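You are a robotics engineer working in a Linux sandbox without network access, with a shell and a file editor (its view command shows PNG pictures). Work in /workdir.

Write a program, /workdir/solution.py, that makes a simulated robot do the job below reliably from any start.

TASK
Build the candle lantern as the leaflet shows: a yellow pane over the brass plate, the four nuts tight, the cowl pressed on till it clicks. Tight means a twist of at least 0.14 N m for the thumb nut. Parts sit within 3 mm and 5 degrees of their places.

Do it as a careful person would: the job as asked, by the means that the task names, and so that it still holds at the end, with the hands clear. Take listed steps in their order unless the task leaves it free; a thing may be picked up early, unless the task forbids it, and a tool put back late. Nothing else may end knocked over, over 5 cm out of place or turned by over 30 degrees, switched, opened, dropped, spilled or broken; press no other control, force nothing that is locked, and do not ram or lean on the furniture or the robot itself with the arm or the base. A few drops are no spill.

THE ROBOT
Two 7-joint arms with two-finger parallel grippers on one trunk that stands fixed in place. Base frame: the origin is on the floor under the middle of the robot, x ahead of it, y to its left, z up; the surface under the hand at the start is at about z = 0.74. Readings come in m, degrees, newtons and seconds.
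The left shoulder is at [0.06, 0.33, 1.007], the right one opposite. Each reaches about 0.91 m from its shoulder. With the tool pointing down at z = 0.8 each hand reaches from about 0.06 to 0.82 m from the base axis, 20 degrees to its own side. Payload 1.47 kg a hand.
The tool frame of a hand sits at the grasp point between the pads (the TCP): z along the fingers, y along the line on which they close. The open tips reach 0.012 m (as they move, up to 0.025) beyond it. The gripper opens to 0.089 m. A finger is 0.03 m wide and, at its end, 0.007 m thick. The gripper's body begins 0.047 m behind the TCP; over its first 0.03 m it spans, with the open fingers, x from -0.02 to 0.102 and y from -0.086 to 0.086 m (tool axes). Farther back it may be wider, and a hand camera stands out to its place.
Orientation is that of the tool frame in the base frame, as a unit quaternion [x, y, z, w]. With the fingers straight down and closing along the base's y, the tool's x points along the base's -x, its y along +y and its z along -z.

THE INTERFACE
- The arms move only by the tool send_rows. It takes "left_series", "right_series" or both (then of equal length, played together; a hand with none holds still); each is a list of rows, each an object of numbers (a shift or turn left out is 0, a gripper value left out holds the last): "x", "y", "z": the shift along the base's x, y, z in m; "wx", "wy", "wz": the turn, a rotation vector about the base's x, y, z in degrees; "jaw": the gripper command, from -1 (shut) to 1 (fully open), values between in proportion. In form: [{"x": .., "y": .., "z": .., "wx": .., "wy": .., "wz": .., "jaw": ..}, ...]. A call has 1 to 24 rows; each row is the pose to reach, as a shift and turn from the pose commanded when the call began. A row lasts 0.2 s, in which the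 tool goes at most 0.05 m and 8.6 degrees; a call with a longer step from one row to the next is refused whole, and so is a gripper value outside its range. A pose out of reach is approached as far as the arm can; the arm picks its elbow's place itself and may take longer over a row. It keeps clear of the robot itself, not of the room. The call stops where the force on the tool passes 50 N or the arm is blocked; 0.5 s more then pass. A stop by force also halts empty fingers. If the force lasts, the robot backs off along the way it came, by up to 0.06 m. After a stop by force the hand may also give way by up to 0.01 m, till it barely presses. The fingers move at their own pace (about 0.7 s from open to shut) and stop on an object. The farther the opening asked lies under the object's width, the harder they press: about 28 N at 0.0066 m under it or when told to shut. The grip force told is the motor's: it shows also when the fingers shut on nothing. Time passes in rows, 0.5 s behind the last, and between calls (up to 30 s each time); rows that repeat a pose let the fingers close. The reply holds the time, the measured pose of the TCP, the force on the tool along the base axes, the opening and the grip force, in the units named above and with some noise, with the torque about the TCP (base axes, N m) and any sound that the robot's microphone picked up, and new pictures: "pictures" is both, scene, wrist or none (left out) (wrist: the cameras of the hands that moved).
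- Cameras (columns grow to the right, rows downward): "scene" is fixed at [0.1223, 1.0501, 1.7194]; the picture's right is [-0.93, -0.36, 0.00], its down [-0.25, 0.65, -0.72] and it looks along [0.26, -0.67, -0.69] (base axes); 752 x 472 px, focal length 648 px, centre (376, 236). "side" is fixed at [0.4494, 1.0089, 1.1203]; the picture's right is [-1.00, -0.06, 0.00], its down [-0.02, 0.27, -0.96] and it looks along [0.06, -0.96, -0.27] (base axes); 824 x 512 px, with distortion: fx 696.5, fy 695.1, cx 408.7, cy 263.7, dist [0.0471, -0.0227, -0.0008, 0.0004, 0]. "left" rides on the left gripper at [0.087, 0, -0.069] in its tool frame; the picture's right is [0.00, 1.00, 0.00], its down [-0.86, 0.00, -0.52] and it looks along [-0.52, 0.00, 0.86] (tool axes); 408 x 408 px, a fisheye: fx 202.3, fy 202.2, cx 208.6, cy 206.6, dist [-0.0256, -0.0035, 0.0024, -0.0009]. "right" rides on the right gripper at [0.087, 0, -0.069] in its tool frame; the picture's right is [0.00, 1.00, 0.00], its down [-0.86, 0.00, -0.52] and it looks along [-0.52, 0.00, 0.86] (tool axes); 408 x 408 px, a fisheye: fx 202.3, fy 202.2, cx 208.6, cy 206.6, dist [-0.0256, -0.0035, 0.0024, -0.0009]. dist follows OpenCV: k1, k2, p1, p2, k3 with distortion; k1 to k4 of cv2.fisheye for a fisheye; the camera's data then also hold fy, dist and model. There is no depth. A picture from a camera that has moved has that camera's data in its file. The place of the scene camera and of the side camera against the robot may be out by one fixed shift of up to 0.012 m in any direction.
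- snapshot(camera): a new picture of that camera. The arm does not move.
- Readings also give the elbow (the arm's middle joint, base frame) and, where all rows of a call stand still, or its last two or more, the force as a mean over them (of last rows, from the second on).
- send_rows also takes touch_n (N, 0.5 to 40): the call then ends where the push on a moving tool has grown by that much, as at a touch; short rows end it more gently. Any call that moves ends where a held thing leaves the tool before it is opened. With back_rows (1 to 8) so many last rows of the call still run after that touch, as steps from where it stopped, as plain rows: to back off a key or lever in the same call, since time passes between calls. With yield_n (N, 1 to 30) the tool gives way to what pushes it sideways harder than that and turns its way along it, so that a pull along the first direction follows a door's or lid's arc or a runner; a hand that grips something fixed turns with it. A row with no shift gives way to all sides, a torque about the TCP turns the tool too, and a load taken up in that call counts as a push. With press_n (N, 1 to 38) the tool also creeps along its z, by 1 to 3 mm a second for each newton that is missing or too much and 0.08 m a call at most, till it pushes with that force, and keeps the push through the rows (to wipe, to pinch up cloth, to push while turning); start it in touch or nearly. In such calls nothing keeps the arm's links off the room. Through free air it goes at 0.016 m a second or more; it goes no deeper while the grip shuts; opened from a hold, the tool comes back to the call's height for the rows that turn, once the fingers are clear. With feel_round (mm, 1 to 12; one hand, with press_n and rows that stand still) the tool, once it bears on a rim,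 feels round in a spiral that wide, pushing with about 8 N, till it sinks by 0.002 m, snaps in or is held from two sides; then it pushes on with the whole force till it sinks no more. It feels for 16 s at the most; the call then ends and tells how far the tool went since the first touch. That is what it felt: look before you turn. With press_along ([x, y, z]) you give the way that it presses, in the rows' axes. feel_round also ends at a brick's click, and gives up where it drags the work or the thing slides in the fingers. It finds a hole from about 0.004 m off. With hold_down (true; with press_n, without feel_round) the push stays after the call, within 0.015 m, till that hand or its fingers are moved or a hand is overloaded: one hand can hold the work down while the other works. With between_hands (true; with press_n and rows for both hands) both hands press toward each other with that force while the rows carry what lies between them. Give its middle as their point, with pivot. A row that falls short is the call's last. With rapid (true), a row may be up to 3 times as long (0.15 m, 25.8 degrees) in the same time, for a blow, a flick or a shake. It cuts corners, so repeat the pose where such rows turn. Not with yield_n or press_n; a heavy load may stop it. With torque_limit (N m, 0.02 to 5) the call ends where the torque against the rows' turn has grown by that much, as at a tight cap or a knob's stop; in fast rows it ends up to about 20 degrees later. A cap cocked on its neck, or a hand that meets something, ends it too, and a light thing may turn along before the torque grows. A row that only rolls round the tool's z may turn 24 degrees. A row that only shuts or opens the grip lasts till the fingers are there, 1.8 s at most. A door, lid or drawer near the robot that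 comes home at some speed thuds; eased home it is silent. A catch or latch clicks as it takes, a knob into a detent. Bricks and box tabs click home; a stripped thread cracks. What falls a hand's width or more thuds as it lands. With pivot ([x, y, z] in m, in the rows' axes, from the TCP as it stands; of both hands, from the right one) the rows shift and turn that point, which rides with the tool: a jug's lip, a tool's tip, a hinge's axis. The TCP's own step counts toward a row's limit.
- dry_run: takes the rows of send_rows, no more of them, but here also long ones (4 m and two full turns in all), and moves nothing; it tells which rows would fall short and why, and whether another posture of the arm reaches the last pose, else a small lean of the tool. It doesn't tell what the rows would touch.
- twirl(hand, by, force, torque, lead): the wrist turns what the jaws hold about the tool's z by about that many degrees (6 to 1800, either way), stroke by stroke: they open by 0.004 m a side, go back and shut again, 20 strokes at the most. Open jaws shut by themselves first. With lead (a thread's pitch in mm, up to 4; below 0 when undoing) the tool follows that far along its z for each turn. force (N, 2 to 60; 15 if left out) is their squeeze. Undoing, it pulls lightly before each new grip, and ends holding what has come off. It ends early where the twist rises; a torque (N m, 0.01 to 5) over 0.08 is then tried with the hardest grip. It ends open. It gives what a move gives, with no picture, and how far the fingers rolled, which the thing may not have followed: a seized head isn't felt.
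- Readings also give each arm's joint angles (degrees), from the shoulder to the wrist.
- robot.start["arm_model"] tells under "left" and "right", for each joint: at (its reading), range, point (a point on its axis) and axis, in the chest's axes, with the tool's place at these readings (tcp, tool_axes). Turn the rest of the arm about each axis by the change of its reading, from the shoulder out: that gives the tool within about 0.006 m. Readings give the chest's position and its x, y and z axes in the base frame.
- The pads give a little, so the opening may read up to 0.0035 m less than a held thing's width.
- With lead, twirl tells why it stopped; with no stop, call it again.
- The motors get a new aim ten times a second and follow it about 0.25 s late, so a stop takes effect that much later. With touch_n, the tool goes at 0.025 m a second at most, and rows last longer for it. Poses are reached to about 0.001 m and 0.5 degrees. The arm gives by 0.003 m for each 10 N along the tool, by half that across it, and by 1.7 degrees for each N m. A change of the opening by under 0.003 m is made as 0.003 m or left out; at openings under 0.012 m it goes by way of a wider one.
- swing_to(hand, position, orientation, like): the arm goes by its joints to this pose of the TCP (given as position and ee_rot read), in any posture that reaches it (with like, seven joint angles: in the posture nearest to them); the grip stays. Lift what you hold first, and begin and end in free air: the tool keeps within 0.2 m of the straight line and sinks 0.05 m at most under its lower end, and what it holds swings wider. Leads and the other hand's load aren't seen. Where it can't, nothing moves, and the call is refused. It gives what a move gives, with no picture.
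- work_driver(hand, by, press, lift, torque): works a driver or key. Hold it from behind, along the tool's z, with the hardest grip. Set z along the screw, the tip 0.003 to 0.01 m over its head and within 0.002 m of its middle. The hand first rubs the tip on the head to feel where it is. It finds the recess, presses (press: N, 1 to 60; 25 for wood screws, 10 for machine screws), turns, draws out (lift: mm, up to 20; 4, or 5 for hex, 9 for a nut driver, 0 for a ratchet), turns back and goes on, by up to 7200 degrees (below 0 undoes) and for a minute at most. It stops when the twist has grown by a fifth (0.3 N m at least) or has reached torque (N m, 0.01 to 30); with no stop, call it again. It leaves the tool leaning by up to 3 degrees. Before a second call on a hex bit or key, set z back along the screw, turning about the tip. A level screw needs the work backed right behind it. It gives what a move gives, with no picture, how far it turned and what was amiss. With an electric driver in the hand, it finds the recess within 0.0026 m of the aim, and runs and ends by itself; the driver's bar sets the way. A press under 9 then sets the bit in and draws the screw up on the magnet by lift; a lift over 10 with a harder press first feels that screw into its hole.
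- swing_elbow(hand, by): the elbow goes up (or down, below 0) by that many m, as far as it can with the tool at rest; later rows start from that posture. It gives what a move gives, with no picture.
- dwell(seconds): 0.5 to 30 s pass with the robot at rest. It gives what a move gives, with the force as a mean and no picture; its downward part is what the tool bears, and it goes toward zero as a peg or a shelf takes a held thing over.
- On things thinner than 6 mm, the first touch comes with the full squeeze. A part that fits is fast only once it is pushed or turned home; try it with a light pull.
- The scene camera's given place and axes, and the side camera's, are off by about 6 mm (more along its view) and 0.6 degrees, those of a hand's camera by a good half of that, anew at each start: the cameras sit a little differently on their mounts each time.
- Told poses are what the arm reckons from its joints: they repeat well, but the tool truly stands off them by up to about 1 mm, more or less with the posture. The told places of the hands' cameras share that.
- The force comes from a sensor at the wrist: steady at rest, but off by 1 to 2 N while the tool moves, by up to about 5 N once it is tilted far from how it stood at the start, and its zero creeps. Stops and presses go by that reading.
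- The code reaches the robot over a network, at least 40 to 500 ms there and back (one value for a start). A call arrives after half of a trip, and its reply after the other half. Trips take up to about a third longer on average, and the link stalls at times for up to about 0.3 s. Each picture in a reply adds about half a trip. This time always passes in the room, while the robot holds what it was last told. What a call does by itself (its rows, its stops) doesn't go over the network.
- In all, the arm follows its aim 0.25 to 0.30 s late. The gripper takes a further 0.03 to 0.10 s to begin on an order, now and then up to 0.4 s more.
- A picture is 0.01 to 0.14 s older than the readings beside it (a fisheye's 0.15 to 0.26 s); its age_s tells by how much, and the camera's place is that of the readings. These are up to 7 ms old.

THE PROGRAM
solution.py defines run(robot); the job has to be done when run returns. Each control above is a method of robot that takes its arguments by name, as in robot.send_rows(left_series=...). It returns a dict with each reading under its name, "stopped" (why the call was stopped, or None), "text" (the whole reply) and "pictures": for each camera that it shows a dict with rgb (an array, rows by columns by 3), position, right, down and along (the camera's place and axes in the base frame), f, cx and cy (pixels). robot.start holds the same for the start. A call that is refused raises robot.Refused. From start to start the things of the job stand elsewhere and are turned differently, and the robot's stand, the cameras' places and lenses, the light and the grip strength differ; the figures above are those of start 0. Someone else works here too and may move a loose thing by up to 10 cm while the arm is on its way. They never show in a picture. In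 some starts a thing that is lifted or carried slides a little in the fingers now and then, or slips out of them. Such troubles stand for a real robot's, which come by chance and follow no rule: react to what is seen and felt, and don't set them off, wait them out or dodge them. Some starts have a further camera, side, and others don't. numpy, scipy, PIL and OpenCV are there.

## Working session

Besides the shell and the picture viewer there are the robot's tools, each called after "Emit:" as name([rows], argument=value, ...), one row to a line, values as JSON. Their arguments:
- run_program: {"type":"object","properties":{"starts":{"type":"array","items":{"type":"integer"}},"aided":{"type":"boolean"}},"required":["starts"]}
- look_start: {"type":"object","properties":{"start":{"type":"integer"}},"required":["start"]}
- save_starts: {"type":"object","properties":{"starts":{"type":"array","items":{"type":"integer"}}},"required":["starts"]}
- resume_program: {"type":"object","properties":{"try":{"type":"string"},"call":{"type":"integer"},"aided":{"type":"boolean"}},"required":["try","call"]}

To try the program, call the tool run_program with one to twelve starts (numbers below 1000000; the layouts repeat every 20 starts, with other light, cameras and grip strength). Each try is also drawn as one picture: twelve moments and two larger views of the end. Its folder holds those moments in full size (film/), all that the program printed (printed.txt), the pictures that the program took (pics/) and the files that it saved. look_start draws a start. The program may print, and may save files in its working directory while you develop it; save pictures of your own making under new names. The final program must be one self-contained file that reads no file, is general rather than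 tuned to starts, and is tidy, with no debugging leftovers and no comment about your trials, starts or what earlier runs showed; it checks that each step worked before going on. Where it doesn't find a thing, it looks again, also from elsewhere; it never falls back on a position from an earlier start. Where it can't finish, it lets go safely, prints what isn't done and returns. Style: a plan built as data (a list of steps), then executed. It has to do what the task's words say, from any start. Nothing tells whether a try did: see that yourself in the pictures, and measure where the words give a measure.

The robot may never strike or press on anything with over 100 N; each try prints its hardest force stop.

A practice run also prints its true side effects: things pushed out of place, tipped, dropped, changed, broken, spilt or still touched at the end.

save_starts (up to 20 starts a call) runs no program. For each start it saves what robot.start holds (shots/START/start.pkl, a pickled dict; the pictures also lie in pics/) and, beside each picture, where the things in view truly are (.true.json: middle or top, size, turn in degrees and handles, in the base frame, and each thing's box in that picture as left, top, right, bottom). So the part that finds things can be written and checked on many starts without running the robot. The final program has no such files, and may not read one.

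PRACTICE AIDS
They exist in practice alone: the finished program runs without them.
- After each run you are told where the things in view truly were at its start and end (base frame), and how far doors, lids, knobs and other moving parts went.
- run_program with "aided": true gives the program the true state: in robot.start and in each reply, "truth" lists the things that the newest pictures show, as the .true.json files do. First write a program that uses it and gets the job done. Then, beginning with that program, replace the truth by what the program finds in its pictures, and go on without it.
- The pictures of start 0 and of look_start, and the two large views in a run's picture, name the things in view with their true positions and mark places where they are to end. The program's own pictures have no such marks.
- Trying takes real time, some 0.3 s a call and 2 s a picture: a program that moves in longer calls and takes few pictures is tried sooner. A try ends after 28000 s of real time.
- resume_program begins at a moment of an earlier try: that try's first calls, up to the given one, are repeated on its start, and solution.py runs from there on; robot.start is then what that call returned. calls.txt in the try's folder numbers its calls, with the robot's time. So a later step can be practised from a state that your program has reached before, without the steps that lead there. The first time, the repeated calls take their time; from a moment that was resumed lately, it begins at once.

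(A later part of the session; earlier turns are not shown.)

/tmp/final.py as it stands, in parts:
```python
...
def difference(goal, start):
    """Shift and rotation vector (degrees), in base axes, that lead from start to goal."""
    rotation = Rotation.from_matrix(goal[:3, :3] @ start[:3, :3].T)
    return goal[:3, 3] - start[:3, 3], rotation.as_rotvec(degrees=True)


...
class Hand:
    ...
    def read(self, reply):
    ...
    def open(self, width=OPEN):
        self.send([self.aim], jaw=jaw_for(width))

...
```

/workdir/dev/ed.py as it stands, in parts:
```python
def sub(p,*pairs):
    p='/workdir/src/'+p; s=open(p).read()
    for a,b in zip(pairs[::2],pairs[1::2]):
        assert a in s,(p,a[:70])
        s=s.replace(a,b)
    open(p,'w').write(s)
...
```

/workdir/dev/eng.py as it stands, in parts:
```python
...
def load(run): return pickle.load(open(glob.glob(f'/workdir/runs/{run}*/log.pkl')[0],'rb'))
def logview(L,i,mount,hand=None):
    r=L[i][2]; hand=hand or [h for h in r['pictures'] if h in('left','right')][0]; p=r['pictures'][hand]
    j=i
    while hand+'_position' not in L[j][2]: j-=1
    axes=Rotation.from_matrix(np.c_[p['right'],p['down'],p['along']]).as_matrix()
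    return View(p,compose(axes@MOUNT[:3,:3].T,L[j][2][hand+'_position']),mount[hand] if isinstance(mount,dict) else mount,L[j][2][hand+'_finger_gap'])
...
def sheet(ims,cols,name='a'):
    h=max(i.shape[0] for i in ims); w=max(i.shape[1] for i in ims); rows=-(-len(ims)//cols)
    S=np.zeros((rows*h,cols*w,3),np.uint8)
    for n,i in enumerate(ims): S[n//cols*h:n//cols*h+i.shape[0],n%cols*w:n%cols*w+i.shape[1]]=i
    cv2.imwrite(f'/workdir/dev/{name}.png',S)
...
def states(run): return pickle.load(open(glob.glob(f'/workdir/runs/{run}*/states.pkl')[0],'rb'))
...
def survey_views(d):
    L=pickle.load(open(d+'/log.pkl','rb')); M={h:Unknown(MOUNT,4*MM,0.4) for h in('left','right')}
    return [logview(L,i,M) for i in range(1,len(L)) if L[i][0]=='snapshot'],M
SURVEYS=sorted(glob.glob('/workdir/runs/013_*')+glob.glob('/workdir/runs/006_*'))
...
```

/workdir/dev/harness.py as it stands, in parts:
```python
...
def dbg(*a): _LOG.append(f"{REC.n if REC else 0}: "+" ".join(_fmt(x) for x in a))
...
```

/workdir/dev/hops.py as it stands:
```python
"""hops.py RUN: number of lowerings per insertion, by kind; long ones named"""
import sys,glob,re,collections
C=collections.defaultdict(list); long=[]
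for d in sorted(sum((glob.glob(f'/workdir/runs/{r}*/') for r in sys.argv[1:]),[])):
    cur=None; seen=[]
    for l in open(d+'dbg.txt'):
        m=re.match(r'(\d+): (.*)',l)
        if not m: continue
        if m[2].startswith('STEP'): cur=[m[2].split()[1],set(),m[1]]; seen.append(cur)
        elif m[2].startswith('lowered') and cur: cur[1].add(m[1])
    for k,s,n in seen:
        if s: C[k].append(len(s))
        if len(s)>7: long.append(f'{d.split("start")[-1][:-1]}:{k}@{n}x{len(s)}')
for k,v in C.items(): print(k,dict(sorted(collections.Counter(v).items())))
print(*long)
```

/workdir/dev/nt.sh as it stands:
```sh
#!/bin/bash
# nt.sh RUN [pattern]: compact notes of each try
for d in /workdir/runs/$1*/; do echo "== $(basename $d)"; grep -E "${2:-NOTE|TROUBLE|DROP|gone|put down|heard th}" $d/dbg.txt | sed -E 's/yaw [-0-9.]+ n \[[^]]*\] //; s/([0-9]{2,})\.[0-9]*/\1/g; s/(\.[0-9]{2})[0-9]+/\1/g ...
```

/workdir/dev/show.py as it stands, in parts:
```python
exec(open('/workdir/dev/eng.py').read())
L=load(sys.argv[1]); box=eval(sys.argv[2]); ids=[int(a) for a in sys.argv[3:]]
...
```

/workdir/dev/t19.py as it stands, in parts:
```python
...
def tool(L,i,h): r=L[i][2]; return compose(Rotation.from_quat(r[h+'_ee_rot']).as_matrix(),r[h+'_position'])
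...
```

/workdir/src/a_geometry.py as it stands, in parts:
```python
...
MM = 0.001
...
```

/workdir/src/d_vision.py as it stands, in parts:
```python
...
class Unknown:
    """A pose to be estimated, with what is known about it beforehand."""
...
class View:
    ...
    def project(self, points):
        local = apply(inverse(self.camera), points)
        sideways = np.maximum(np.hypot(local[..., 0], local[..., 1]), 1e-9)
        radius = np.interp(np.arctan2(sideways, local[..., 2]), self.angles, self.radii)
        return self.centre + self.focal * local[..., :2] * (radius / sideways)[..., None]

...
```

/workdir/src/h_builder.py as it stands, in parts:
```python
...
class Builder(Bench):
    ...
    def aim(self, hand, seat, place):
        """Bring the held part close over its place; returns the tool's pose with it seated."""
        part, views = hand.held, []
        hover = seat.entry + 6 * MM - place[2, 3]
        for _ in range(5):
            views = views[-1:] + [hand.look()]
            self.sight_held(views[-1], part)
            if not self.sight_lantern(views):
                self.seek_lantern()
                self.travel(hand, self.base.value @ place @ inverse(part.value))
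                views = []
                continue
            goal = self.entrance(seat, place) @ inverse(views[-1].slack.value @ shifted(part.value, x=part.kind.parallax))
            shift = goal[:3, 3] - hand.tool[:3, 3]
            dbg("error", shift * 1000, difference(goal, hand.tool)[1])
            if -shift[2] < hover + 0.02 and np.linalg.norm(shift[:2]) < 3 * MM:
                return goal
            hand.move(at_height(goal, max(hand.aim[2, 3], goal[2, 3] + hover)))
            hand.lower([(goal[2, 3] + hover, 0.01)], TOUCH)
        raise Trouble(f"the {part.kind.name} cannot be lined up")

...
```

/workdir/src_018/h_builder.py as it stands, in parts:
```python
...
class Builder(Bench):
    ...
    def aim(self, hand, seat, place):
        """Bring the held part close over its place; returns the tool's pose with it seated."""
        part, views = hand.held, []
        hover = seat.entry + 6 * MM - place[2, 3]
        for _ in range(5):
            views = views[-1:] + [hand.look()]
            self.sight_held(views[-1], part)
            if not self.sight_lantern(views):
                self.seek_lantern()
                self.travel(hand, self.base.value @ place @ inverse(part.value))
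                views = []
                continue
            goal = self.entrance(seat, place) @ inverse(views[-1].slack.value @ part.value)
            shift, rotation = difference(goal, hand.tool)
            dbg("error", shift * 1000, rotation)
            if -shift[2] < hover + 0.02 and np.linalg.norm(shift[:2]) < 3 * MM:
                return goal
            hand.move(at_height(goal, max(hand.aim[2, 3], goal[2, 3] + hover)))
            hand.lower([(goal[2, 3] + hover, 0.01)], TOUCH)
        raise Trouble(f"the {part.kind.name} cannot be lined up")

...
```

```bash
cd /workdir && ls runs | tail -3 && python - <<'E'
exec(open('dev/ed.py').read())
sub('h_builder.py','''            shift, rotation = difference(goal, hand.tool)
            dbg("error", shift * 1000, rotation)
''','''            shift = goal[:3, 3] - hand.tool[:3, 3]
            dbg("error", shift * 1000, difference(goal, hand.tool)[1])
''')
E
python dev/final.py /tmp/final.py; python dev/mk.py -; awk 'length>135{print NR": "length}' /tmp/final.py; tail -22 src/i_plan.py
```

```text
026_start124
026_start125
026_start134
2154 lines 110081 bytes; longest 144 over140 3 over120 55
394: 137
446: 137
447: 137
810: 137
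969: 137
981: 139
1024: 144
1025: 136
1358: 136
1459: 136
1782: 141
1835: 137
1891: 138
1948: 141
2134: 136
    plan.append(fit_in("the frame over the rods", FRAME, pose(z=POST_TOP), ROD_TOP))
    for i, (x, y) in enumerate(CORNERS[::2] + CORNERS[1::2]):
        plan.append(fit_in(f"nut {i + 1} onto its rod", NUT, pose(x, y, FRAME_TOP), ROD_TOP, BASE, 5 * MM))
        plan.append(Step(f"nut {i + 1} tight", Builder.tighten, plan[-1].arguments))
    plan.append(fit_in("the hood into the frame", HOOD, pose(z=HOOD_FOOT), FRAME_TOP, FRAME))
    plan.append(fit_in("the cowl onto the chimney", COWL, pose(z=COWL_FOOT), HOOD_FOOT + 50 * MM, HOOD, 1.5 * MM, 25.0))
    plan.append(Step("the cowl clicked home", Builder.click, plan[-1].arguments))
    return plan


def run(robot):
    builder, plan = Builder(robot), make_plan()
    if STATE: restore(builder, STATE); plan = plan[STATE["step"]:]  # dev
    try:
        while plan:
            keep(builder, len(make_plan()) - len(plan))  # dev
            builder.carry_out(plan[0])
            plan.pop(0)
    except Exception as trouble:
        print(f"Stopped, as {trouble}. Not done: " + "; ".join(step.name for step in plan))
    finally:
        builder.withdraw()
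```

Emit:
run_program(starts=[134,140,141,142,143,144,145,146,147,148,149,150])

```text
start 134: the program ran to its end; ended at 1573 s after 784 calls; force stops 0; side effects: none; picture: runs/027_start134/film.png
truly, at the start (base frame, m): lantern base middle [0.564, -0.039, 0.802], turned -92.0 degrees; candle dish middle [0.396, 0.042, 0.748], turned -162.0 degrees; stub candle middle [0.314, -0.379, 0.762], turned -117.0 degrees; grooved post middle [0.239, 0.343, 0.795], turned -79.0 degrees; yellow pane middle [0.473, 0.228, 0.791], turned -128.0 degrees; grooved post middle [0.249, 0.294, 0.795], turned 101.0 degrees; teal pane middle [0.501, 0.206, 0.791], turned -128.0 degrees; grooved post middle [0.258, 0.245, 0.795], turned 11.0 degrees; yellow pane middle [0.556, 0.163, 0.791], turned -128.0 degrees; grooved post middle [0.268, 0.196, 0.795], turned -79.0 degrees; teal pane middle [0.528, 0.185, 0.791], turned -128.0 degrees; top frame middle [0.36, -0.12, 0.745], turned -91.0 degrees; copper hood middle [0.472, -0.303, 0.765], turned 19.0 degrees; thumb nut middle [0.238, -0.416, 0.747], turned -95.0 degrees; thumb nut middle [0.235, -0.053, 0.747], turned -9.0 degrees; thumb nut middle [0.396, 0.137, 0.747], turned 27.0 degrees
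truly, at the end (base frame, m): lantern base middle [0.552, -0.016, 0.802], turned -94.0 degrees; candle dish middle [0.552, -0.016, 0.761], turned 165.0 degrees; stub candle middle [0.552, -0.016, 0.779], turned -120.0 degrees; grooved post middle [0.602, 0.027, 0.798], turned 176.0 degrees; yellow pane middle [0.506, -0.013, 0.799], turned 86.0 degrees; grooved post middle [0.596, -0.064, 0.798], turned 86.0 degrees; teal pane middle [0.555, 0.031, 0.799], turned 176.0 degrees; grooved post middle [0.503, -0.059, 0.798], turned -4.0 degrees; yellow pane middle [0.599, -0.019, 0.799], turned 86.0 degrees; grooved post middle [0.509, 0.033, 0.798], turned -94.0 degrees; teal pane middle [0.549, -0.062, 0.799], turned 177.0 degrees; top frame middle [0.552, -0.015, 0.848], turned -94.0 degrees; copper hood middle [0.551, -0.015, 0.871], turned 86.0 degrees; thumb nut middle [0.503, -0.059, 0.86], turned -73.0 degrees; thumb nut middle [0.595, -0.065, 0.86], turned -72.0 degrees; thumb nut middle [0.601, 0.027, 0.86], turned -8.0 degrees
SLID 0 hops 26 calls 784 real 1125 cpu 91

start 140: the program ran to its end; ended at 1382 s after 750 calls; force stops 0; side effects: none; picture: runs/027_start140/film.png
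truly, at the start (base frame, m): lantern base middle [0.506, 0.211, 0.802], turned -80.0 degrees; candle dish middle [0.318, 0.106, 0.748], turned 151.0 degrees; stub candle middle [0.363, 0.032, 0.762], turned 137.0 degrees; grooved post middle [0.336, 0.442, 0.795], turned -72.0 degrees; yellow pane middle [0.452, 0.389, 0.791], turned -94.0 degrees; grooved post middle [0.352, 0.395, 0.795], turned 108.0 degrees; teal pane middle [0.487, 0.387, 0.791], turned -94.0 degrees; grooved post middle [0.367, 0.347, 0.795], turned 18.0 degrees; yellow pane middle [0.557, 0.382, 0.791], turned -94.0 degrees; grooved post middle [0.383, 0.3, 0.795], turned -72.0 degrees; teal pane middle [0.522, 0.384, 0.791], turned -94.0 degrees; top frame middle [0.596, -0.027, 0.745], turned -164.0 degrees; copper hood middle [0.346, -0.211, 0.765], turned 93.0 degrees; thumb nut middle [0.564, -0.146, 0.747], turned 83.0 degrees; thumb nut middle [0.56, -0.218, 0.747], turned -64.0 degrees; thumb nut middle [0.451, 0.039, 0.747], turned -175.0 degrees
truly, at the end (base frame, m): lantern base middle [0.511, 0.206, 0.802], turned -82.0 degrees; candle dish middle [0.51, 0.206, 0.761], turned -172.0 degrees; stub candle middle [0.51, 0.206, 0.779], turned 175.0 degrees; grooved post middle [0.55, 0.258, 0.798], turned -172.0 degrees; yellow pane middle [0.466, 0.2, 0.799], turned 97.0 degrees; grooved post middle [0.563, 0.167, 0.798], turned 98.0 degrees; teal pane middle [0.504, 0.252, 0.799], turned -172.0 degrees; grooved post middle [0.471, 0.155, 0.798], turned 9.0 degrees; yellow pane middle [0.556, 0.212, 0.799], turned 98.0 degrees; grooved post middle [0.459, 0.246, 0.798], turned -82.0 degrees; teal pane middle [0.518, 0.161, 0.799], turned -173.0 degrees; top frame middle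 [0.511, 0.206, 0.848], turned -83.0 degrees; copper hood middle [0.511, 0.206, 0.871], turned 97.0 degrees; thumb nut middle [0.563, 0.167, 0.86], turned 31.0 degrees; thumb nut middle [0.471, 0.155, 0.86], turned -28.0 degrees; thumb nut middle [0.459, 0.246, 0.86], turned -135.0 degrees
SLID 0 hops 25 calls 750 real 998 cpu 85

start 141: the program ran to its end; ended at 1602 s after 846 calls; force stops 0; side effects: none; picture: runs/027_start141/film.png
truly, at the start (base frame, m): lantern base middle [0.718, 0.059, 0.802], turned -64.0 degrees; candle dish middle [0.495, 0.025, 0.748], turned 112.0 degrees; stub candle middle [0.672, -0.319, 0.762], turned -106.0 degrees; grooved post middle [0.472, 0.363, 0.795], turned -79.0 degrees; yellow pane middle [0.604, 0.236, 0.791], turned -103.0 degrees; grooved post middle [0.482, 0.314, 0.795], turned 101.0 degrees; teal pane middle [0.638, 0.227, 0.791], turned -103.0 degrees; grooved post middle [0.492, 0.265, 0.795], turned 11.0 degrees; yellow pane middle [0.706, 0.211, 0.791], turned -103.0 degrees; grooved post middle [0.502, 0.216, 0.795], turned -79.0 degrees; teal pane middle [0.672, 0.219, 0.791], turned -103.0 degrees; top frame middle [0.665, -0.138, 0.745], turned -67.0 degrees; copper hood middle [0.487, -0.335, 0.765], turned -110.0 degrees; thumb nut middle [0.474, -0.204, 0.747], turned -60.0 degrees; thumb nut middle [0.534, -0.122, 0.747], turned 23.0 degrees; thumb nut middle [0.428, 0.153, 0.747], turned -54.0 degrees
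truly, at the end (base frame, m): lantern base middle [0.596, 0.089, 0.802], turned -66.0 degrees; candle dish middle [0.597, 0.088, 0.761], turned 17.0 degrees; stub candle middle [0.597, 0.088, 0.779], turned -82.0 degrees; grooved post middle [0.536, 0.113, 0.798], turned -67.0 degrees; yellow pane middle [0.639, 0.107, 0.799], turned 114.0 degrees; grooved post middle [0.657, 0.065, 0.798], turned 112.0 degrees; teal pane middle [0.578, 0.131, 0.799], turned -157.0 degrees; grooved post middle [0.573, 0.028, 0.798], turned 23.0 degrees; yellow pane middle [0.555, 0.07, 0.799], turned 114.0 degrees; grooved post middle [0.621, 0.149, 0.798], turned -156.0 degrees; teal pane middle [0.615, 0.047, 0.799], turned -156.0 degrees; top frame middle [0.596, 0.089, 0.848], turned 25.0 degrees; copper hood middle [0.597, 0.089, 0.871], turned -65.0 degrees; thumb nut middle [0.536, 0.112, 0.86], turned -58.0 degrees; thumb nut middle [0.657, 0.065, 0.86], turned 16.0 degrees; thumb nut middle [0.573, 0.028, 0.86], turned -62.0 degrees
SLID 1 hops 27 calls 846 real 1170 cpu 113

start 142: the program ran to its end; ended at 1427 s after 788 calls; force stops 0; side effects: none; picture: runs/027_start142/film.png
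truly, at the start (base frame, m): lantern base middle [0.457, 0.171, 0.802], turned 81.0 degrees; candle dish middle [0.316, 0.041, 0.748], turned -37.0 degrees; stub candle middle [0.433, -0.208, 0.762], turned 33.0 degrees; grooved post middle [0.288, 0.472, 0.795], turned -80.0 degrees; yellow pane middle [0.47, 0.319, 0.791], turned -53.0 degrees; grooved post middle [0.297, 0.422, 0.795], turned 100.0 degrees; teal pane middle [0.498, 0.34, 0.791], turned -53.0 degrees; grooved post middle [0.306, 0.373, 0.795], turned 10.0 degrees; yellow pane middle [0.554, 0.382, 0.791], turned -53.0 degrees; grooved post middle [0.315, 0.324, 0.795], turned -80.0 degrees; teal pane middle [0.526, 0.361, 0.791], turned -53.0 degrees; top frame middle [0.474, -0.03, 0.745], turned 10.0 degrees; copper hood middle [0.33, -0.319, 0.765], turned -51.0 degrees; thumb nut middle [0.28, -0.02, 0.747], turned -104.0 degrees; thumb nut middle [0.338, -0.142, 0.747], turned -121.0 degrees; thumb nut middle [0.64, -0.146, 0.747], turned 141.0 degrees
truly, at the end (base frame, m): lantern base middle [0.457, 0.168, 0.802], turned 79.0 degrees; candle dish middle [0.457, 0.168, 0.761], turned -47.0 degrees; stub candle middle [0.457, 0.169, 0.779], turned 142.0 degrees; grooved post middle [0.494, 0.114, 0.798], turned 79.0 degrees; yellow pane middle [0.502, 0.16, 0.799], turned -100.0 degrees; grooved post middle [0.51, 0.205, 0.798], turned 169.0 degrees; teal pane middle [0.449, 0.122, 0.799], turned -11.0 degrees; grooved post middle [0.42, 0.222, 0.798], turned -102.0 degrees; yellow pane middle [0.411, 0.177, 0.799], turned -100.0 degrees; grooved post middle [0.403, 0.131, 0.798], turned -10.0 degrees; teal pane middle [0.465, 0.213, 0.799], turned -11.0 degrees; top frame middle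 [0.456, 0.168, 0.848], turned 79.0 degrees; copper hood middle [0.456, 0.169, 0.871], turned -11.0 degrees; thumb nut middle [0.403, 0.131, 0.86], turned -142.0 degrees; thumb nut middle [0.42, 0.222, 0.86], turned -111.0 degrees; thumb nut middle [0.51, 0.205, 0.86], turned 162.0 degrees
SLID 0 hops 31 calls 788 real 1070 cpu 87

start 143: the program ran to its end; ended at 1581 s after 774 calls; force stops 0; side effects: none; picture: runs/027_start143/film.png
truly, at the start (base frame, m): lantern base middle [0.595, 0.031, 0.802], turned 121.0 degrees; candle dish middle [0.368, -0.044, 0.748], turned 125.0 degrees; stub candle middle [0.431, -0.122, 0.762], turned -28.0 degrees; grooved post middle [0.366, 0.27, 0.795], turned -76.0 degrees; yellow pane middle [0.482, 0.219, 0.791], turned -101.0 degrees; grooved post middle [0.379, 0.221, 0.795], turned 104.0 degrees; teal pane middle [0.516, 0.212, 0.791], turned -101.0 degrees; grooved post middle [0.391, 0.173, 0.795], turned 14.0 degrees; yellow pane middle [0.585, 0.198, 0.791], turned -101.0 degrees; grooved post middle [0.403, 0.124, 0.795], turned -76.0 degrees; teal pane middle [0.55, 0.205, 0.791], turned -101.0 degrees; top frame middle [0.55, -0.235, 0.745], turned -78.0 degrees; copper hood middle [0.345, -0.371, 0.765], turned -43.0 degrees; thumb nut middle [0.327, 0.023, 0.747], turned 42.0 degrees; thumb nut middle [0.366, -0.242, 0.747], turned -111.0 degrees; thumb nut middle [0.597, -0.108, 0.747], turned 150.0 degrees
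truly, at the end (base frame, m): lantern base middle [0.598, 0.033, 0.802], turned 118.0 degrees; candle dish middle [0.598, 0.033, 0.761], turned 123.0 degrees; stub candle middle [0.599, 0.033, 0.779], turned -29.0 degrees; grooved post middle [0.66, 0.013, 0.798], turned 117.0 degrees; yellow pane middle [0.639, 0.054, 0.799], turned -62.0 degrees; grooved post middle [0.579, -0.029, 0.798], turned 28.0 degrees; teal pane middle [0.619, -0.008, 0.799], turned 28.0 degrees; grooved post middle [0.537, 0.053, 0.798], turned -62.0 degrees; yellow pane middle [0.558, 0.012, 0.799], turned -63.0 degrees; grooved post middle [0.618, 0.095, 0.798], turned -153.0 degrees; teal pane middle [0.577, 0.074, 0.799], turned 28.0 degrees; top frame middle [0.599, 0.033, 0.848], turned -63.0 degrees; copper hood middle [0.599, 0.032, 0.871], turned 27.0 degrees; thumb nut middle [0.66, 0.014, 0.86], turned 41.0 degrees; thumb nut middle [0.579, -0.029, 0.86], turned -145.0 degrees; thumb nut middle [0.618, 0.095, 0.86], turned 177.0 degrees
Trouble in step 'the frame over the rods': the frame is not where it was.
SLID 0 hops 23 calls 774 real 1140 cpu 104

start 144: the program ran to its end; ended at 1983 s after 881 calls; force stops 0; side effects: none; picture: runs/027_start144/film.png
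truly, at the start (base frame, m): lantern base middle [0.688, 0.046, 0.802], turned 143.0 degrees; candle dish middle [0.362, 0.12, 0.748], turned -169.0 degrees; stub candle middle [0.453, 0.102, 0.762], turned -23.0 degrees; grooved post middle [0.429, 0.365, 0.795], turned -90.0 degrees; yellow pane middle [0.502, 0.258, 0.791], turned -107.0 degrees; grooved post middle [0.429, 0.315, 0.795], turned 90.0 degrees; teal pane middle [0.536, 0.248, 0.791], turned -107.0 degrees; grooved post middle [0.429, 0.265, 0.795], turned 0.0 degrees; yellow pane middle [0.603, 0.227, 0.791], turned -107.0 degrees; grooved post middle [0.429, 0.215, 0.795], turned -90.0 degrees; teal pane middle [0.569, 0.237, 0.791], turned -107.0 degrees; top frame middle [0.571, -0.132, 0.745], turned -100.0 degrees; copper hood middle [0.507, -0.395, 0.765], turned -89.0 degrees; thumb nut middle [0.388, -0.012, 0.747], turned -54.0 degrees; thumb nut middle [0.758, -0.272, 0.747], turned 152.0 degrees; thumb nut middle [0.486, -0.022, 0.747], turned 97.0 degrees
truly, at the end (base frame, m): lantern base middle [0.612, 0.081, 0.802], turned 141.0 degrees; candle dish middle [0.613, 0.081, 0.761], turned 153.0 degrees; stub candle middle [0.613, 0.081, 0.779], turned -2.0 degrees; grooved post middle [0.677, 0.088, 0.798], turned 142.0 degrees; yellow pane middle [0.642, 0.118, 0.799], turned 141.0 degrees; grooved post middle [0.62, 0.017, 0.798], turned 52.0 degrees; teal pane middle [0.577, 0.11, 0.799], turned -129.0 degrees; grooved post middle [0.606, 0.146, 0.798], turned -129.0 degrees; yellow pane middle [0.584, 0.045, 0.799], turned 141.0 degrees; grooved post middle [0.548, 0.075, 0.798], turned -39.0 degrees; teal pane middle [0.649, 0.052, 0.799], turned -129.0 degrees; top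 frame middle [0.612, 0.081, 0.848], turned -38.0 degrees; copper hood middle [0.612, 0.082, 0.871], turned -38.0 degrees; thumb nut middle [0.677, 0.088, 0.86], turned -65.0 degrees; thumb nut middle [0.619, 0.017, 0.86], turned 148.0 degrees; thumb nut middle [0.548, 0.074, 0.86], turned 149.0 degrees
SLID 0 hops 26 calls 881 real 1295 cpu 93

start 145: the program ran to its end; ended at 2002 s after 985 calls; force stops 0; side effects: none; picture: runs/027_start145/film.png
truly, at the start (base frame, m): lantern base middle [0.477, 0.109, 0.802], turned 80.0 degrees; candle dish middle [0.303, -0.055, 0.748], turned -92.0 degrees; stub candle middle [0.598, -0.167, 0.762], turned 113.0 degrees; grooved post middle [0.356, 0.265, 0.795], turned -93.0 degrees; yellow pane middle [0.486, 0.277, 0.791], turned -76.0 degrees; grooved post middle [0.354, 0.215, 0.795], turned 87.0 degrees; teal pane middle [0.52, 0.285, 0.791], turned -76.0 degrees; grooved post middle [0.352, 0.165, 0.795], turned -3.0 degrees; yellow pane middle [0.588, 0.302, 0.791], turned -76.0 degrees; grooved post middle [0.349, 0.115, 0.795], turned -93.0 degrees; teal pane middle [0.554, 0.294, 0.791], turned -76.0 degrees; top frame middle [0.472, -0.08, 0.745], turned 57.0 degrees; copper hood middle [0.308, -0.176, 0.765], turned 79.0 degrees; thumb nut middle [0.573, -0.261, 0.747], turned -136.0 degrees; thumb nut middle [0.294, -0.305, 0.747], turned 45.0 degrees; thumb nut middle [0.309, 0.017, 0.747], turned -173.0 degrees
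truly, at the end (base frame, m): lantern base middle [0.481, 0.109, 0.802], turned 77.0 degrees; candle dish middle [0.48, 0.109, 0.761], turned -44.0 degrees; stub candle middle [0.479, 0.11, 0.779], turned 131.0 degrees; grooved post middle [0.536, 0.143, 0.798], turned 166.0 degrees; yellow pane middle [0.525, 0.098, 0.799], turned -103.0 degrees; grooved post middle [0.515, 0.054, 0.798], turned 167.0 degrees; teal pane middle [0.491, 0.154, 0.799], turned -14.0 degrees; grooved post middle [0.425, 0.075, 0.798], turned -13.0 degrees; yellow pane middle [0.436, 0.119, 0.799], turned -104.0 degrees; grooved post middle [0.447, 0.165, 0.798], turned -103.0 degrees; teal pane middle [0.47, 0.064, 0.799], turned -14.0 degrees; top frame middle [0.48, 0.11, 0.848], turned 76.0 degrees; copper hood middle [0.48, 0.11, 0.871], turned 76.0 degrees; thumb nut middle [0.425, 0.075, 0.86], turned 128.0 degrees; thumb nut middle [0.447, 0.165, 0.86], turned 60.0 degrees; thumb nut middle [0.515, 0.054, 0.86], turned 116.0 degrees
Trouble in step 'post 2 over its rod': the post slipped out of the fingers.
Trouble in step 'nut 3 onto its rod': the nut slipped out of the fingers.
SLID 0 hops 27 calls 985 real 1412 cpu 189

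start 146: the program ran to its end; ended at 1521 s after 826 calls; force stops 0; side effects: none; picture: runs/027_start146/film.png
truly, at the start (base frame, m): lantern base middle [0.585, 0.052, 0.802], turned -160.0 degrees; candle dish middle [0.343, -0.144, 0.748], turned -105.0 degrees; stub candle middle [0.638, -0.219, 0.762], turned -20.0 degrees; grooved post middle [0.378, 0.34, 0.795], turned -90.0 degrees; yellow pane middle [0.471, 0.204, 0.791], turned -68.0 degrees; grooved post middle [0.379, 0.29, 0.795], turned 90.0 degrees; teal pane middle [0.503, 0.217, 0.791], turned -68.0 degrees; grooved post middle [0.379, 0.24, 0.795], turned 0.0 degrees; yellow pane middle [0.568, 0.243, 0.791], turned -68.0 degrees; grooved post middle [0.379, 0.19, 0.795], turned -90.0 degrees; teal pane middle [0.535, 0.23, 0.791], turned -68.0 degrees; top frame middle [0.465, -0.126, 0.745], turned -19.0 degrees; copper hood middle [0.489, -0.333, 0.765], turned -176.0 degrees; thumb nut middle [0.71, -0.018, 0.747], turned 139.0 degrees; thumb nut middle [0.409, -0.302, 0.747], turned -48.0 degrees; thumb nut middle [0.333, -0.058, 0.747], turned -174.0 degrees
truly, at the end (base frame, m): lantern base middle [0.59, 0.052, 0.802], turned -164.0 degrees; candle dish middle [0.589, 0.052, 0.761], turned -57.0 degrees; stub candle middle [0.589, 0.052, 0.779], turned -3.0 degrees; grooved post middle [0.533, 0.083, 0.798], turned -73.0 degrees; yellow pane middle [0.603, 0.008, 0.799], turned 17.0 degrees; grooved post middle [0.622, 0.109, 0.798], turned -164.0 degrees; teal pane middle [0.634, 0.065, 0.799], turned -74.0 degrees; grooved post middle [0.559, -0.005, 0.798], turned 16.0 degrees; yellow pane middle [0.577, 0.096, 0.799], turned 17.0 degrees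; grooved post middle [0.647, 0.021, 0.798], turned 107.0 degrees; teal pane middle [0.546, 0.039, 0.799], turned -74.0 degrees; top frame middle [0.591, 0.052, 0.848], turned 17.0 degrees; copper hood middle [0.591, 0.052, 0.871], turned -163.0 degrees; thumb nut middle [0.647, 0.02, 0.86], turned 13.0 degrees; thumb nut middle [0.559, -0.005, 0.86], turned -32.0 degrees; thumb nut middle [0.621, 0.109, 0.86], turned 171.0 degrees
SLID 0 hops 28 calls 826 real 1141 cpu 95

start 147: the program ran to its end; ended at 1806 s after 869 calls; force stops 0; side effects: none; picture: runs/027_start147/film.png
truly, at the start (base frame, m): lantern base middle [0.527, 0.12, 0.802], turned 88.0 degrees; candle dish middle [0.339, -0.022, 0.748], turned 70.0 degrees; stub candle middle [0.286, -0.255, 0.762], turned -165.0 degrees; grooved post middle [0.346, 0.296, 0.795], turned -104.0 degrees; yellow pane middle [0.418, 0.275, 0.791], turned -74.0 degrees; grooved post middle [0.334, 0.247, 0.795], turned 76.0 degrees; teal pane middle [0.452, 0.285, 0.791], turned -74.0 degrees; grooved post middle [0.322, 0.199, 0.795], turned -14.0 degrees; yellow pane middle [0.519, 0.304, 0.791], turned -74.0 degrees; grooved post middle [0.311, 0.15, 0.795], turned -104.0 degrees; teal pane middle [0.486, 0.294, 0.791], turned -74.0 degrees; top frame middle [0.521, -0.185, 0.745], turned -7.0 degrees; copper hood middle [0.593, -0.379, 0.765], turned 154.0 degrees; thumb nut middle [0.305, -0.451, 0.747], turned -127.0 degrees; thumb nut middle [0.464, -0.307, 0.747], turned -144.0 degrees; thumb nut middle [0.645, -0.167, 0.747], turned -109.0 degrees
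truly, at the end (base frame, m): lantern base middle [0.531, 0.119, 0.802], turned 85.0 degrees; candle dish middle [0.531, 0.119, 0.761], turned 95.0 degrees; stub candle middle [0.531, 0.12, 0.779], turned -110.0 degrees; grooved post middle [0.581, 0.161, 0.798], turned 174.0 degrees; yellow pane middle [0.576, 0.115, 0.799], turned -95.0 degrees; grooved post middle [0.573, 0.07, 0.798], turned 86.0 degrees; teal pane middle [0.527, 0.074, 0.799], turned -5.0 degrees; grooved post middle [0.481, 0.077, 0.798], turned -4.0 degrees; yellow pane middle [0.486, 0.122, 0.799], turned -95.0 degrees; grooved post middle [0.489, 0.169, 0.798], turned -94.0 degrees; teal pane middle [0.535, 0.166, 0.799], turned -5.0 degrees; top frame middle [0.531, 0.119, 0.848], turned -5.0 degrees; copper hood middle [0.531, 0.12, 0.871], turned 175.0 degrees; thumb nut middle [0.489, 0.169, 0.86], turned -74.0 degrees; thumb nut middle [0.481, 0.078, 0.86], turned -152.0 degrees; thumb nut middle [0.581, 0.161, 0.86], turned -78.0 degrees
Trouble in step 'nut 4 onto its rod': the nut is not where it was.
SLID 0 hops 29 calls 869 real 1252 cpu 116

start 148: the program ran to its end; ended at 1711 s after 802 calls; force stops 0; side effects: none; picture: runs/027_start148/film.png
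truly, at the start (base frame, m): lantern base middle [0.456, 0.02, 0.802], turned -171.0 degrees; candle dish middle [0.513, -0.145, 0.748], turned -105.0 degrees; stub candle middle [0.701, -0.377, 0.762], turned 90.0 degrees; grooved post middle [0.327, 0.216, 0.795], turned -93.0 degrees; yellow pane middle [0.573, 0.15, 0.791], turned -81.0 degrees; grooved post middle [0.325, 0.166, 0.795], turned 87.0 degrees; teal pane middle [0.607, 0.156, 0.791], turned -81.0 degrees; grooved post middle [0.323, 0.116, 0.795], turned -3.0 degrees; yellow pane middle [0.676, 0.167, 0.791], turned -81.0 degrees; grooved post middle [0.321, 0.066, 0.795], turned -93.0 degrees; teal pane middle [0.642, 0.161, 0.791], turned -81.0 degrees; top frame middle [0.631, -0.197, 0.745], turned -79.0 degrees; copper hood middle [0.562, -0.362, 0.765], turned 62.0 degrees; thumb nut middle [0.329, -0.041, 0.747], turned -61.0 degrees; thumb nut middle [0.363, -0.396, 0.747], turned 76.0 degrees; thumb nut middle [0.467, -0.304, 0.747], turned 59.0 degrees
truly, at the end (base frame, m): lantern base middle [0.458, 0.022, 0.802], turned -175.0 degrees; candle dish middle [0.458, 0.023, 0.761], turned -70.0 degrees; stub candle middle [0.458, 0.023, 0.779], turned 94.0 degrees; grooved post middle [0.501, 0.072, 0.798], turned -175.0 degrees; yellow pane middle [0.461, -0.024, 0.799], turned 5.0 degrees; grooved post middle [0.416, -0.028, 0.798], turned 5.0 degrees; teal pane middle [0.504, 0.025, 0.799], turned -86.0 degrees; grooved post middle [0.408, 0.065, 0.798], turned -85.0 degrees; yellow pane middle [0.454, 0.068, 0.799], turned 4.0 degrees; grooved post middle [0.507, -0.02, 0.798], turned 94.0 degrees; teal pane middle [0.412, 0.018, 0.799], turned -85.0 degrees; top frame middle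 [0.458, 0.022, 0.848], turned -84.0 degrees; copper hood middle [0.458, 0.023, 0.871], turned 96.0 degrees; thumb nut middle [0.508, -0.02, 0.86], turned 5.0 degrees; thumb nut middle [0.5, 0.072, 0.86], turned 111.0 degrees; thumb nut middle [0.416, -0.027, 0.86], turned 61.0 degrees
SLID 1 hops 28 calls 802 real 1229 cpu 86

start 149: the program ran to its end; ended at 1761 s after 852 calls; force stops 0; side effects: none; picture: runs/027_start149/film.png
truly, at the start (base frame, m): lantern base middle [0.557, 0.219, 0.802], turned 3.0 degrees; candle dish middle [0.569, 0.027, 0.748], turned -52.0 degrees; stub candle middle [0.285, -0.063, 0.762], turned -163.0 degrees; grooved post middle [0.423, 0.415, 0.795], turned -96.0 degrees; yellow pane middle [0.498, 0.383, 0.791], turned -105.0 degrees; grooved post middle [0.418, 0.365, 0.795], turned 84.0 degrees; teal pane middle [0.531, 0.374, 0.791], turned -105.0 degrees; grooved post middle [0.413, 0.315, 0.795], turned -6.0 degrees; yellow pane middle [0.599, 0.356, 0.791], turned -105.0 degrees; grooved post middle [0.408, 0.265, 0.795], turned -96.0 degrees; teal pane middle [0.565, 0.365, 0.791], turned -105.0 degrees; top frame middle [0.424, 0.008, 0.745], turned 48.0 degrees; copper hood middle [0.412, -0.152, 0.765], turned -56.0 degrees; thumb nut middle [0.431, 0.199, 0.747], turned -47.0 degrees; thumb nut middle [0.315, 0.187, 0.747], turned 117.0 degrees; thumb nut middle [0.328, -0.19, 0.747], turned -91.0 degrees
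truly, at the end (base frame, m): lantern base middle [0.565, 0.216, 0.802], turned -2.0 degrees; candle dish middle [0.565, 0.215, 0.761], turned -54.0 degrees; stub candle middle [0.565, 0.215, 0.779], turned -103.0 degrees; grooved post middle [0.613, 0.26, 0.798], turned 179.0 degrees; yellow pane middle [0.564, 0.17, 0.799], turned 178.0 degrees; grooved post middle [0.518, 0.17, 0.798], turned -1.0 degrees; teal pane middle [0.612, 0.213, 0.799], turned 88.0 degrees; grooved post middle [0.52, 0.263, 0.798], turned -91.0 degrees; yellow pane middle [0.566, 0.261, 0.799], turned 178.0 degrees; grooved post middle [0.61, 0.168, 0.798], turned 89.0 degrees; teal pane middle [0.519, 0.216, 0.799], turned 89.0 degrees; top frame middle [0.564, 0.215, 0.848], turned 88.0 degrees; copper hood middle [0.565, 0.215, 0.871], turned -2.0 degrees; thumb nut middle [0.521, 0.263, 0.86], turned 72.0 degrees; thumb nut middle [0.613, 0.26, 0.86], turned 129.0 degrees; thumb nut middle [0.518, 0.171, 0.86], turned -41.0 degrees
Trouble in step 'nut 4 onto its rod': the nut is not where it was.
Trouble in step 'nut 4 onto its rod': the nut is not where it was.
SLID 0 hops 23 calls 852 real 1279 cpu 121

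start 150: the program ran to its end; ended at 1508 s after 806 calls; force stops 0; side effects: none; picture: runs/027_start150/film.png
truly, at the start (base frame, m): lantern base middle [0.66, 0.191, 0.802], turned -163.0 degrees; candle dish middle [0.474, 0.222, 0.748], turned -92.0 degrees; stub candle middle [0.499, -0.085, 0.762], turned -5.0 degrees; grooved post middle [0.38, 0.53, 0.795], turned -74.0 degrees; yellow pane middle [0.524, 0.37, 0.791], turned -96.0 degrees; grooved post middle [0.394, 0.482, 0.795], turned 106.0 degrees; teal pane middle [0.559, 0.366, 0.791], turned -96.0 degrees; grooved post middle [0.408, 0.434, 0.795], turned 16.0 degrees; yellow pane middle [0.628, 0.358, 0.791], turned -96.0 degrees; grooved post middle [0.422, 0.386, 0.795], turned -74.0 degrees; teal pane middle [0.594, 0.362, 0.791], turned -96.0 degrees; top frame middle [0.655, -0.183, 0.745], turned 145.0 degrees; copper hood middle [0.611, -0.039, 0.765], turned -11.0 degrees; thumb nut middle [0.515, 0.023, 0.747], turned 72.0 degrees; thumb nut middle [0.469, 0.099, 0.747], turned -46.0 degrees; thumb nut middle [0.609, 0.067, 0.747], turned -35.0 degrees
truly, at the end (base frame, m): lantern base middle [0.632, 0.193, 0.802], turned -172.0 degrees; candle dish middle [0.632, 0.191, 0.761], turned -52.0 degrees; stub candle middle [0.632, 0.191, 0.779], turned 33.0 degrees; grooved post middle [0.672, 0.245, 0.798], turned -172.0 degrees; yellow pane middle [0.626, 0.238, 0.799], turned -172.0 degrees; grooved post middle [0.594, 0.141, 0.798], turned 8.0 degrees; teal pane middle [0.587, 0.186, 0.799], turned 98.0 degrees; grooved post middle [0.58, 0.232, 0.798], turned -81.0 degrees; yellow pane middle [0.639, 0.147, 0.799], turned -172.0 degrees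; grooved post middle [0.685, 0.153, 0.798], turned 98.0 degrees; teal pane middle [0.678, 0.198, 0.799], turned 98.0 degrees; top frame middle [0.632, 0.192, 0.848], turned 98.0 degrees; copper hood middle [0.633, 0.192, 0.871], turned 8.0 degrees; thumb nut middle [0.594, 0.141, 0.86], turned 15.0 degrees; thumb nut middle [0.671, 0.245, 0.86], turned -70.0 degrees; thumb nut middle [0.685, 0.154, 0.86], turned 2.0 degrees
SLID 2 hops 26 calls 806 real 1126 cpu 86
```

```bash
cd /workdir && python dev/hops.py 027; for d in runs/027_*; do echo -n "${d#runs/027_} "; grep -h "pressed" $d/dbg.txt | awk '{printf "%s ",$3}'; grep -h "drawn" $d/dbg.txt | awk '{split($NF,a,"/"); printf "%s%s ", ($3=="NOT"?"NOT":""), a[1]}'; grep -c crack $d/dbg.txt; done; W=170 bash dev/nt.sh 027_start145; grep -B3 -A4 "TROUBLE" runs/027_start149/dbg.txt | cut -c1-150; ls runs/027_start145/film
```

```text
dish {1: 12}
candle {1: 12}
post {1: 25, 2: 20, 3: 3}
yellow {1: 13, 2: 5, 3: 4, 5: 1, 6: 1}
teal {1: 19, 2: 4, 5: 1}
frame {1: 12}
nut {1: 43, 2: 3, 3: 2}
hood {1: 11, 2: 1}
cowl {1: 3, 2: 9}

start134 True 17 20 22 18 0
start140 True 17 15 16 16 0
start141 True 24 21 26 21 0
start142 True 20 22 24 16 0
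start143 True 21 19 23 20 0
start144 True 22 19 23 24 0
start145 True 25 17 19 25 0
start146 True 22 22 20 22 0
start147 True 19 25 20 20 0
start148 True 24 27 16 22 0
start149 True 20 23 18 18 0
start150 True 23 23 26 22 0
== 027_start145
118: thud|118: DROP post 0 0.37 0.18 0.97|118: TROUBLE Lost the post slipped out of the fingers |129: hunt post 374 194 760 0.61/231 tilt 85 0.53 0.54|140: hunt post 374 194 760 0.68/408 tilt 86 0.59 0.66|140: drag post 374 194 760 0.68/408 left -41 -154 0. 20|148: dragged -0.5 4.5 8.6 -39 -154 -35|159: hunt post 376 194 760 0.61/227 tilt 86 0.55 0.68|169: hunt post 376 194 761 0.63/430 tilt 86 0.52 0.73|169: drag post 376 194 761 0.63/430 left 0. 160 0. 0|173: dragged -0.6 -3.6 5.2 0.86 159 -34|185: hunt post 375 193 760 0.61/233 tilt 86 0.54 0.86|196: hunt post 375 194 761 0.52/403 tilt 86 0.46 0.8|224: retrieve post 375 194 761 0.52/403 17 left 75 19|240: put down, short 0.75|256: retrieve post 418 -322 749 0.99/406 3.91 right odd 90 0|281: over post 0.66 0. 0. -0.5 False|292: put down, short 1.28|589: nut True 2153 1.18 -0.8 0.03|699: nut True 2060 -1.09 -1.64 -0.35|712: thud|712: DROP nut 0 0.57 -0.26 0.93|712: TROUBLE Lost the nut slipped out of the fingers |723: hunt nut 572 -260 740 0.85/192 tilt 0 0.76 0.95|733: hunt nut 572 -260 740 0.87/282 tilt 0 0.79 0.78|822: nut True 2067 0.35 0.64 -0.34|913: nut True 2115 0.75 -1.13 -0.02|951: confirm hood 479 111 846 0.67/978 -0.37 1.26 0.25 0.03 0.19 -0.34|
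588: put down, short -0.6039
603: STEP nut - - left 2.933
609: sight [nut [ 295.15 -195.5   740.19] yaw -0.50 n [-0. -0.] sup 0.94/48] 0.1 [ 0.   -1.49 -0.03]
609: TROUBLE Lost the nut is not where it was 
626: NOTE hunt [nut [ 295.24 -193.94  740.2 ] yaw -14.91 n [-0. -0.] sup 0.87/192] tilt 0 0.77 0.7
640: NOTE hunt [nut [ 292.59 -189.64  758.31] yaw 119.82 n [ 14.78 -25.8 ] sup 0.85/221] tilt 149 0.75 0.66
640: NOTE retrieve [nut [ 292.59 -189.64  758.31] yaw 119.82 n [ 14.78 -25.8 ] sup 0.85/221] 6.469 left odd 0 31
645: sight [nut [ 292.31 -191.02  758.18] yaw 119.82 n [ 14.79 -25.8 ] sup 0.66/38] 0.11 [-0.27 -1.38 -0.13]
645: TROUBLE Lost the nut is not where it was 
662: NOTE hunt [nut [ 295.27 -194.09  740.22] yaw -15.95 n [-0. -0.] sup 0.80/192] tilt 0 0.71 0.69
674: NOTE hunt [nut [ 295.02 -193.99  740.22] yaw 37.18 n [-0. -0.] sup 0.84/288] tilt 0 0.75 0.67
674: STEP nut - - left 2.921
681: sight [nut [ 295.54 -195.53  740.17] yaw 37.18 n [-0.01 -0.  ] sup 0.96/48] 0.12 [ 0.52 -1.54 -0.04]
00_0s.png
01_70s.png
02_112s.png
03_179s.png
04_294s.png
05_485s.png
06_670s.png
07_926s.png
08_1150s.png
09_1415s.png
10_1657s.png
11_2002s.png
```

View /workdir/runs/027_start145/film.png

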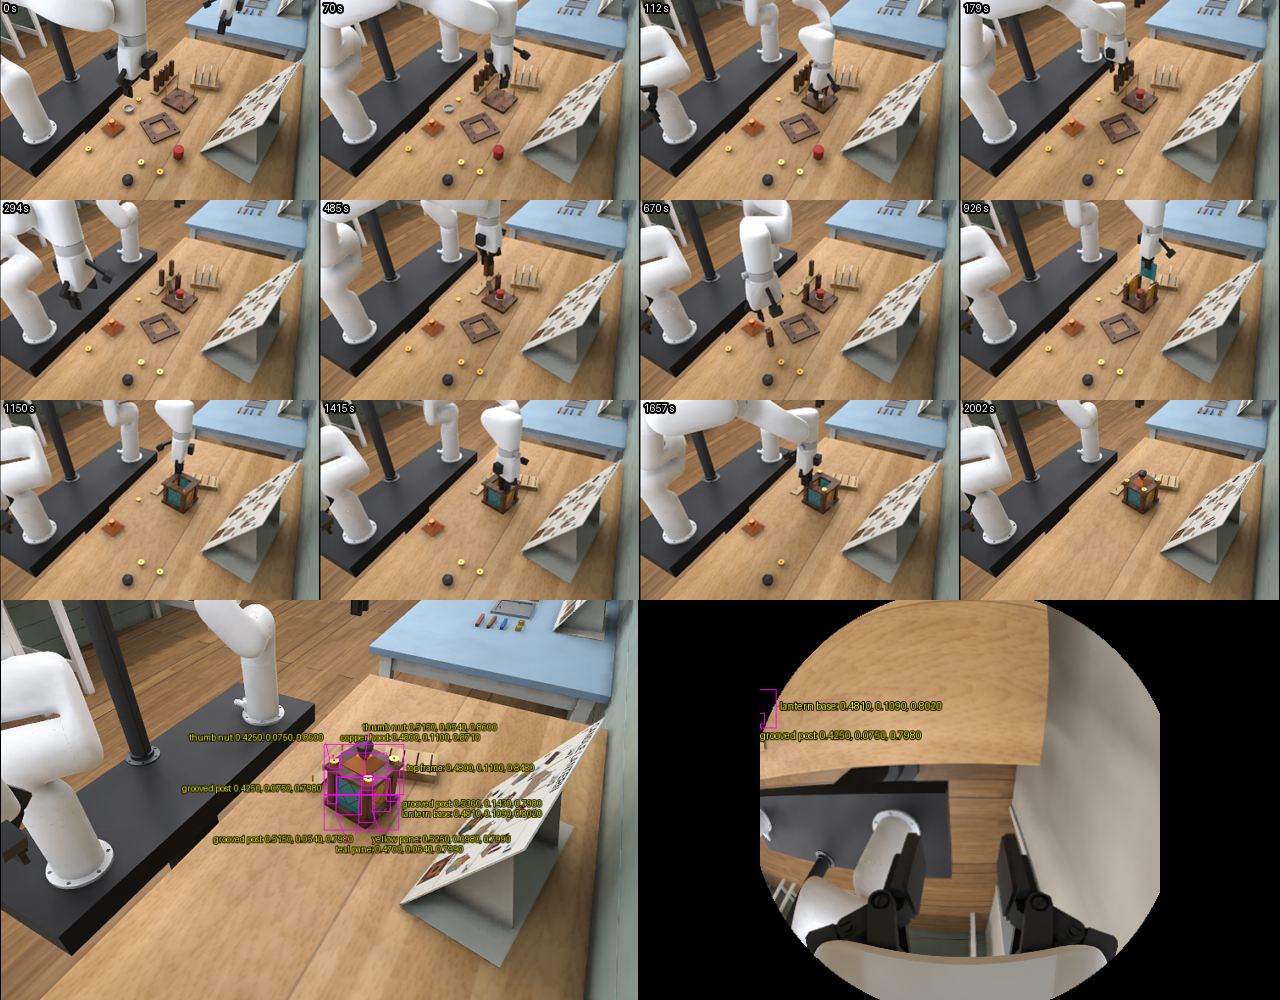

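```bash
cd /workdir && cat dev/show.py; python - <<'E'
exec(open('/workdir/dev/eng.py').read())
L=load('027_start149'); S=states('027_start149'); st=[s for s in S.values() if s['call']<=609][-1]
M={h:Unknown(st['hands'][i][0],MM,.1) for i,h in enumerate(('left','right'))}
ims=[]
idx=[i for i in range(603,690) if L[i][0]=='snapshot']
for i in idx[:12]:
    v=logview(L,i,M); p=v.project(np.array([.2952,-.194,.747])).round().astype(int)
    x,y=np.clip(p,25,380)
    im=cv2.resize(np.asarray(list(L[i][2]['pictures'].values())[0]['rgb'])[y-24:y+24,x-24:x+24,::-1],(200,200),interpolation=cv2.INTER_CUBIC); cv2.putText(im,str(i),(5,20),0,0.6,(255,255,255),2); ims.append(im)
    hsv=cv2.cvtColor(np.maximum(v.rgb,1)/255,cv2.COLOR_RGB2HSV); print(i,hsv[y-4,x+4],hsv[y-4,x-4])
sheet(ims,6)
E
```

```text
exec(open('/workdir/dev/eng.py').read())
L=load(sys.argv[1]); box=eval(sys.argv[2]); ids=[int(a) for a in sys.argv[3:]]
ids=[next(j for j in range(i,-1,-1) if isinstance(L[j][2],dict) and L[j][2]['pictures']) for i in ids]
sheet([raw(L,i,box,420) for i in ids],min(3,len(ids)))
603 [35.03  0.78  0.52] [35.13  0.75  0.56]
609 [62.02  0.35  1.05] [56.12  0.38  1.04]
616 [35.5   0.76  0.55] [34.06  0.75  0.54]
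622 [43.6   0.6   0.77] [41.61  0.65  0.66]
624 [37.39  0.78  0.56] [36.4   0.76  0.59]
626 [36.47  0.78  0.52] [34.42  0.75  0.57]
629 [41.21  0.67  0.63] [38.67  0.7   0.62]
635 [39.31  0.7   0.66] [40.59  0.65  0.67]
637 [45.73  0.5   0.84] [43.91  0.54  0.74]
640 [40.22  0.68  0.69] [38.76  0.71  0.67]
645 [56.96  0.43  1.05] [59.18  0.4   1.05]
652 [34.73  0.77  0.54] [34.12  0.78  0.52]
```

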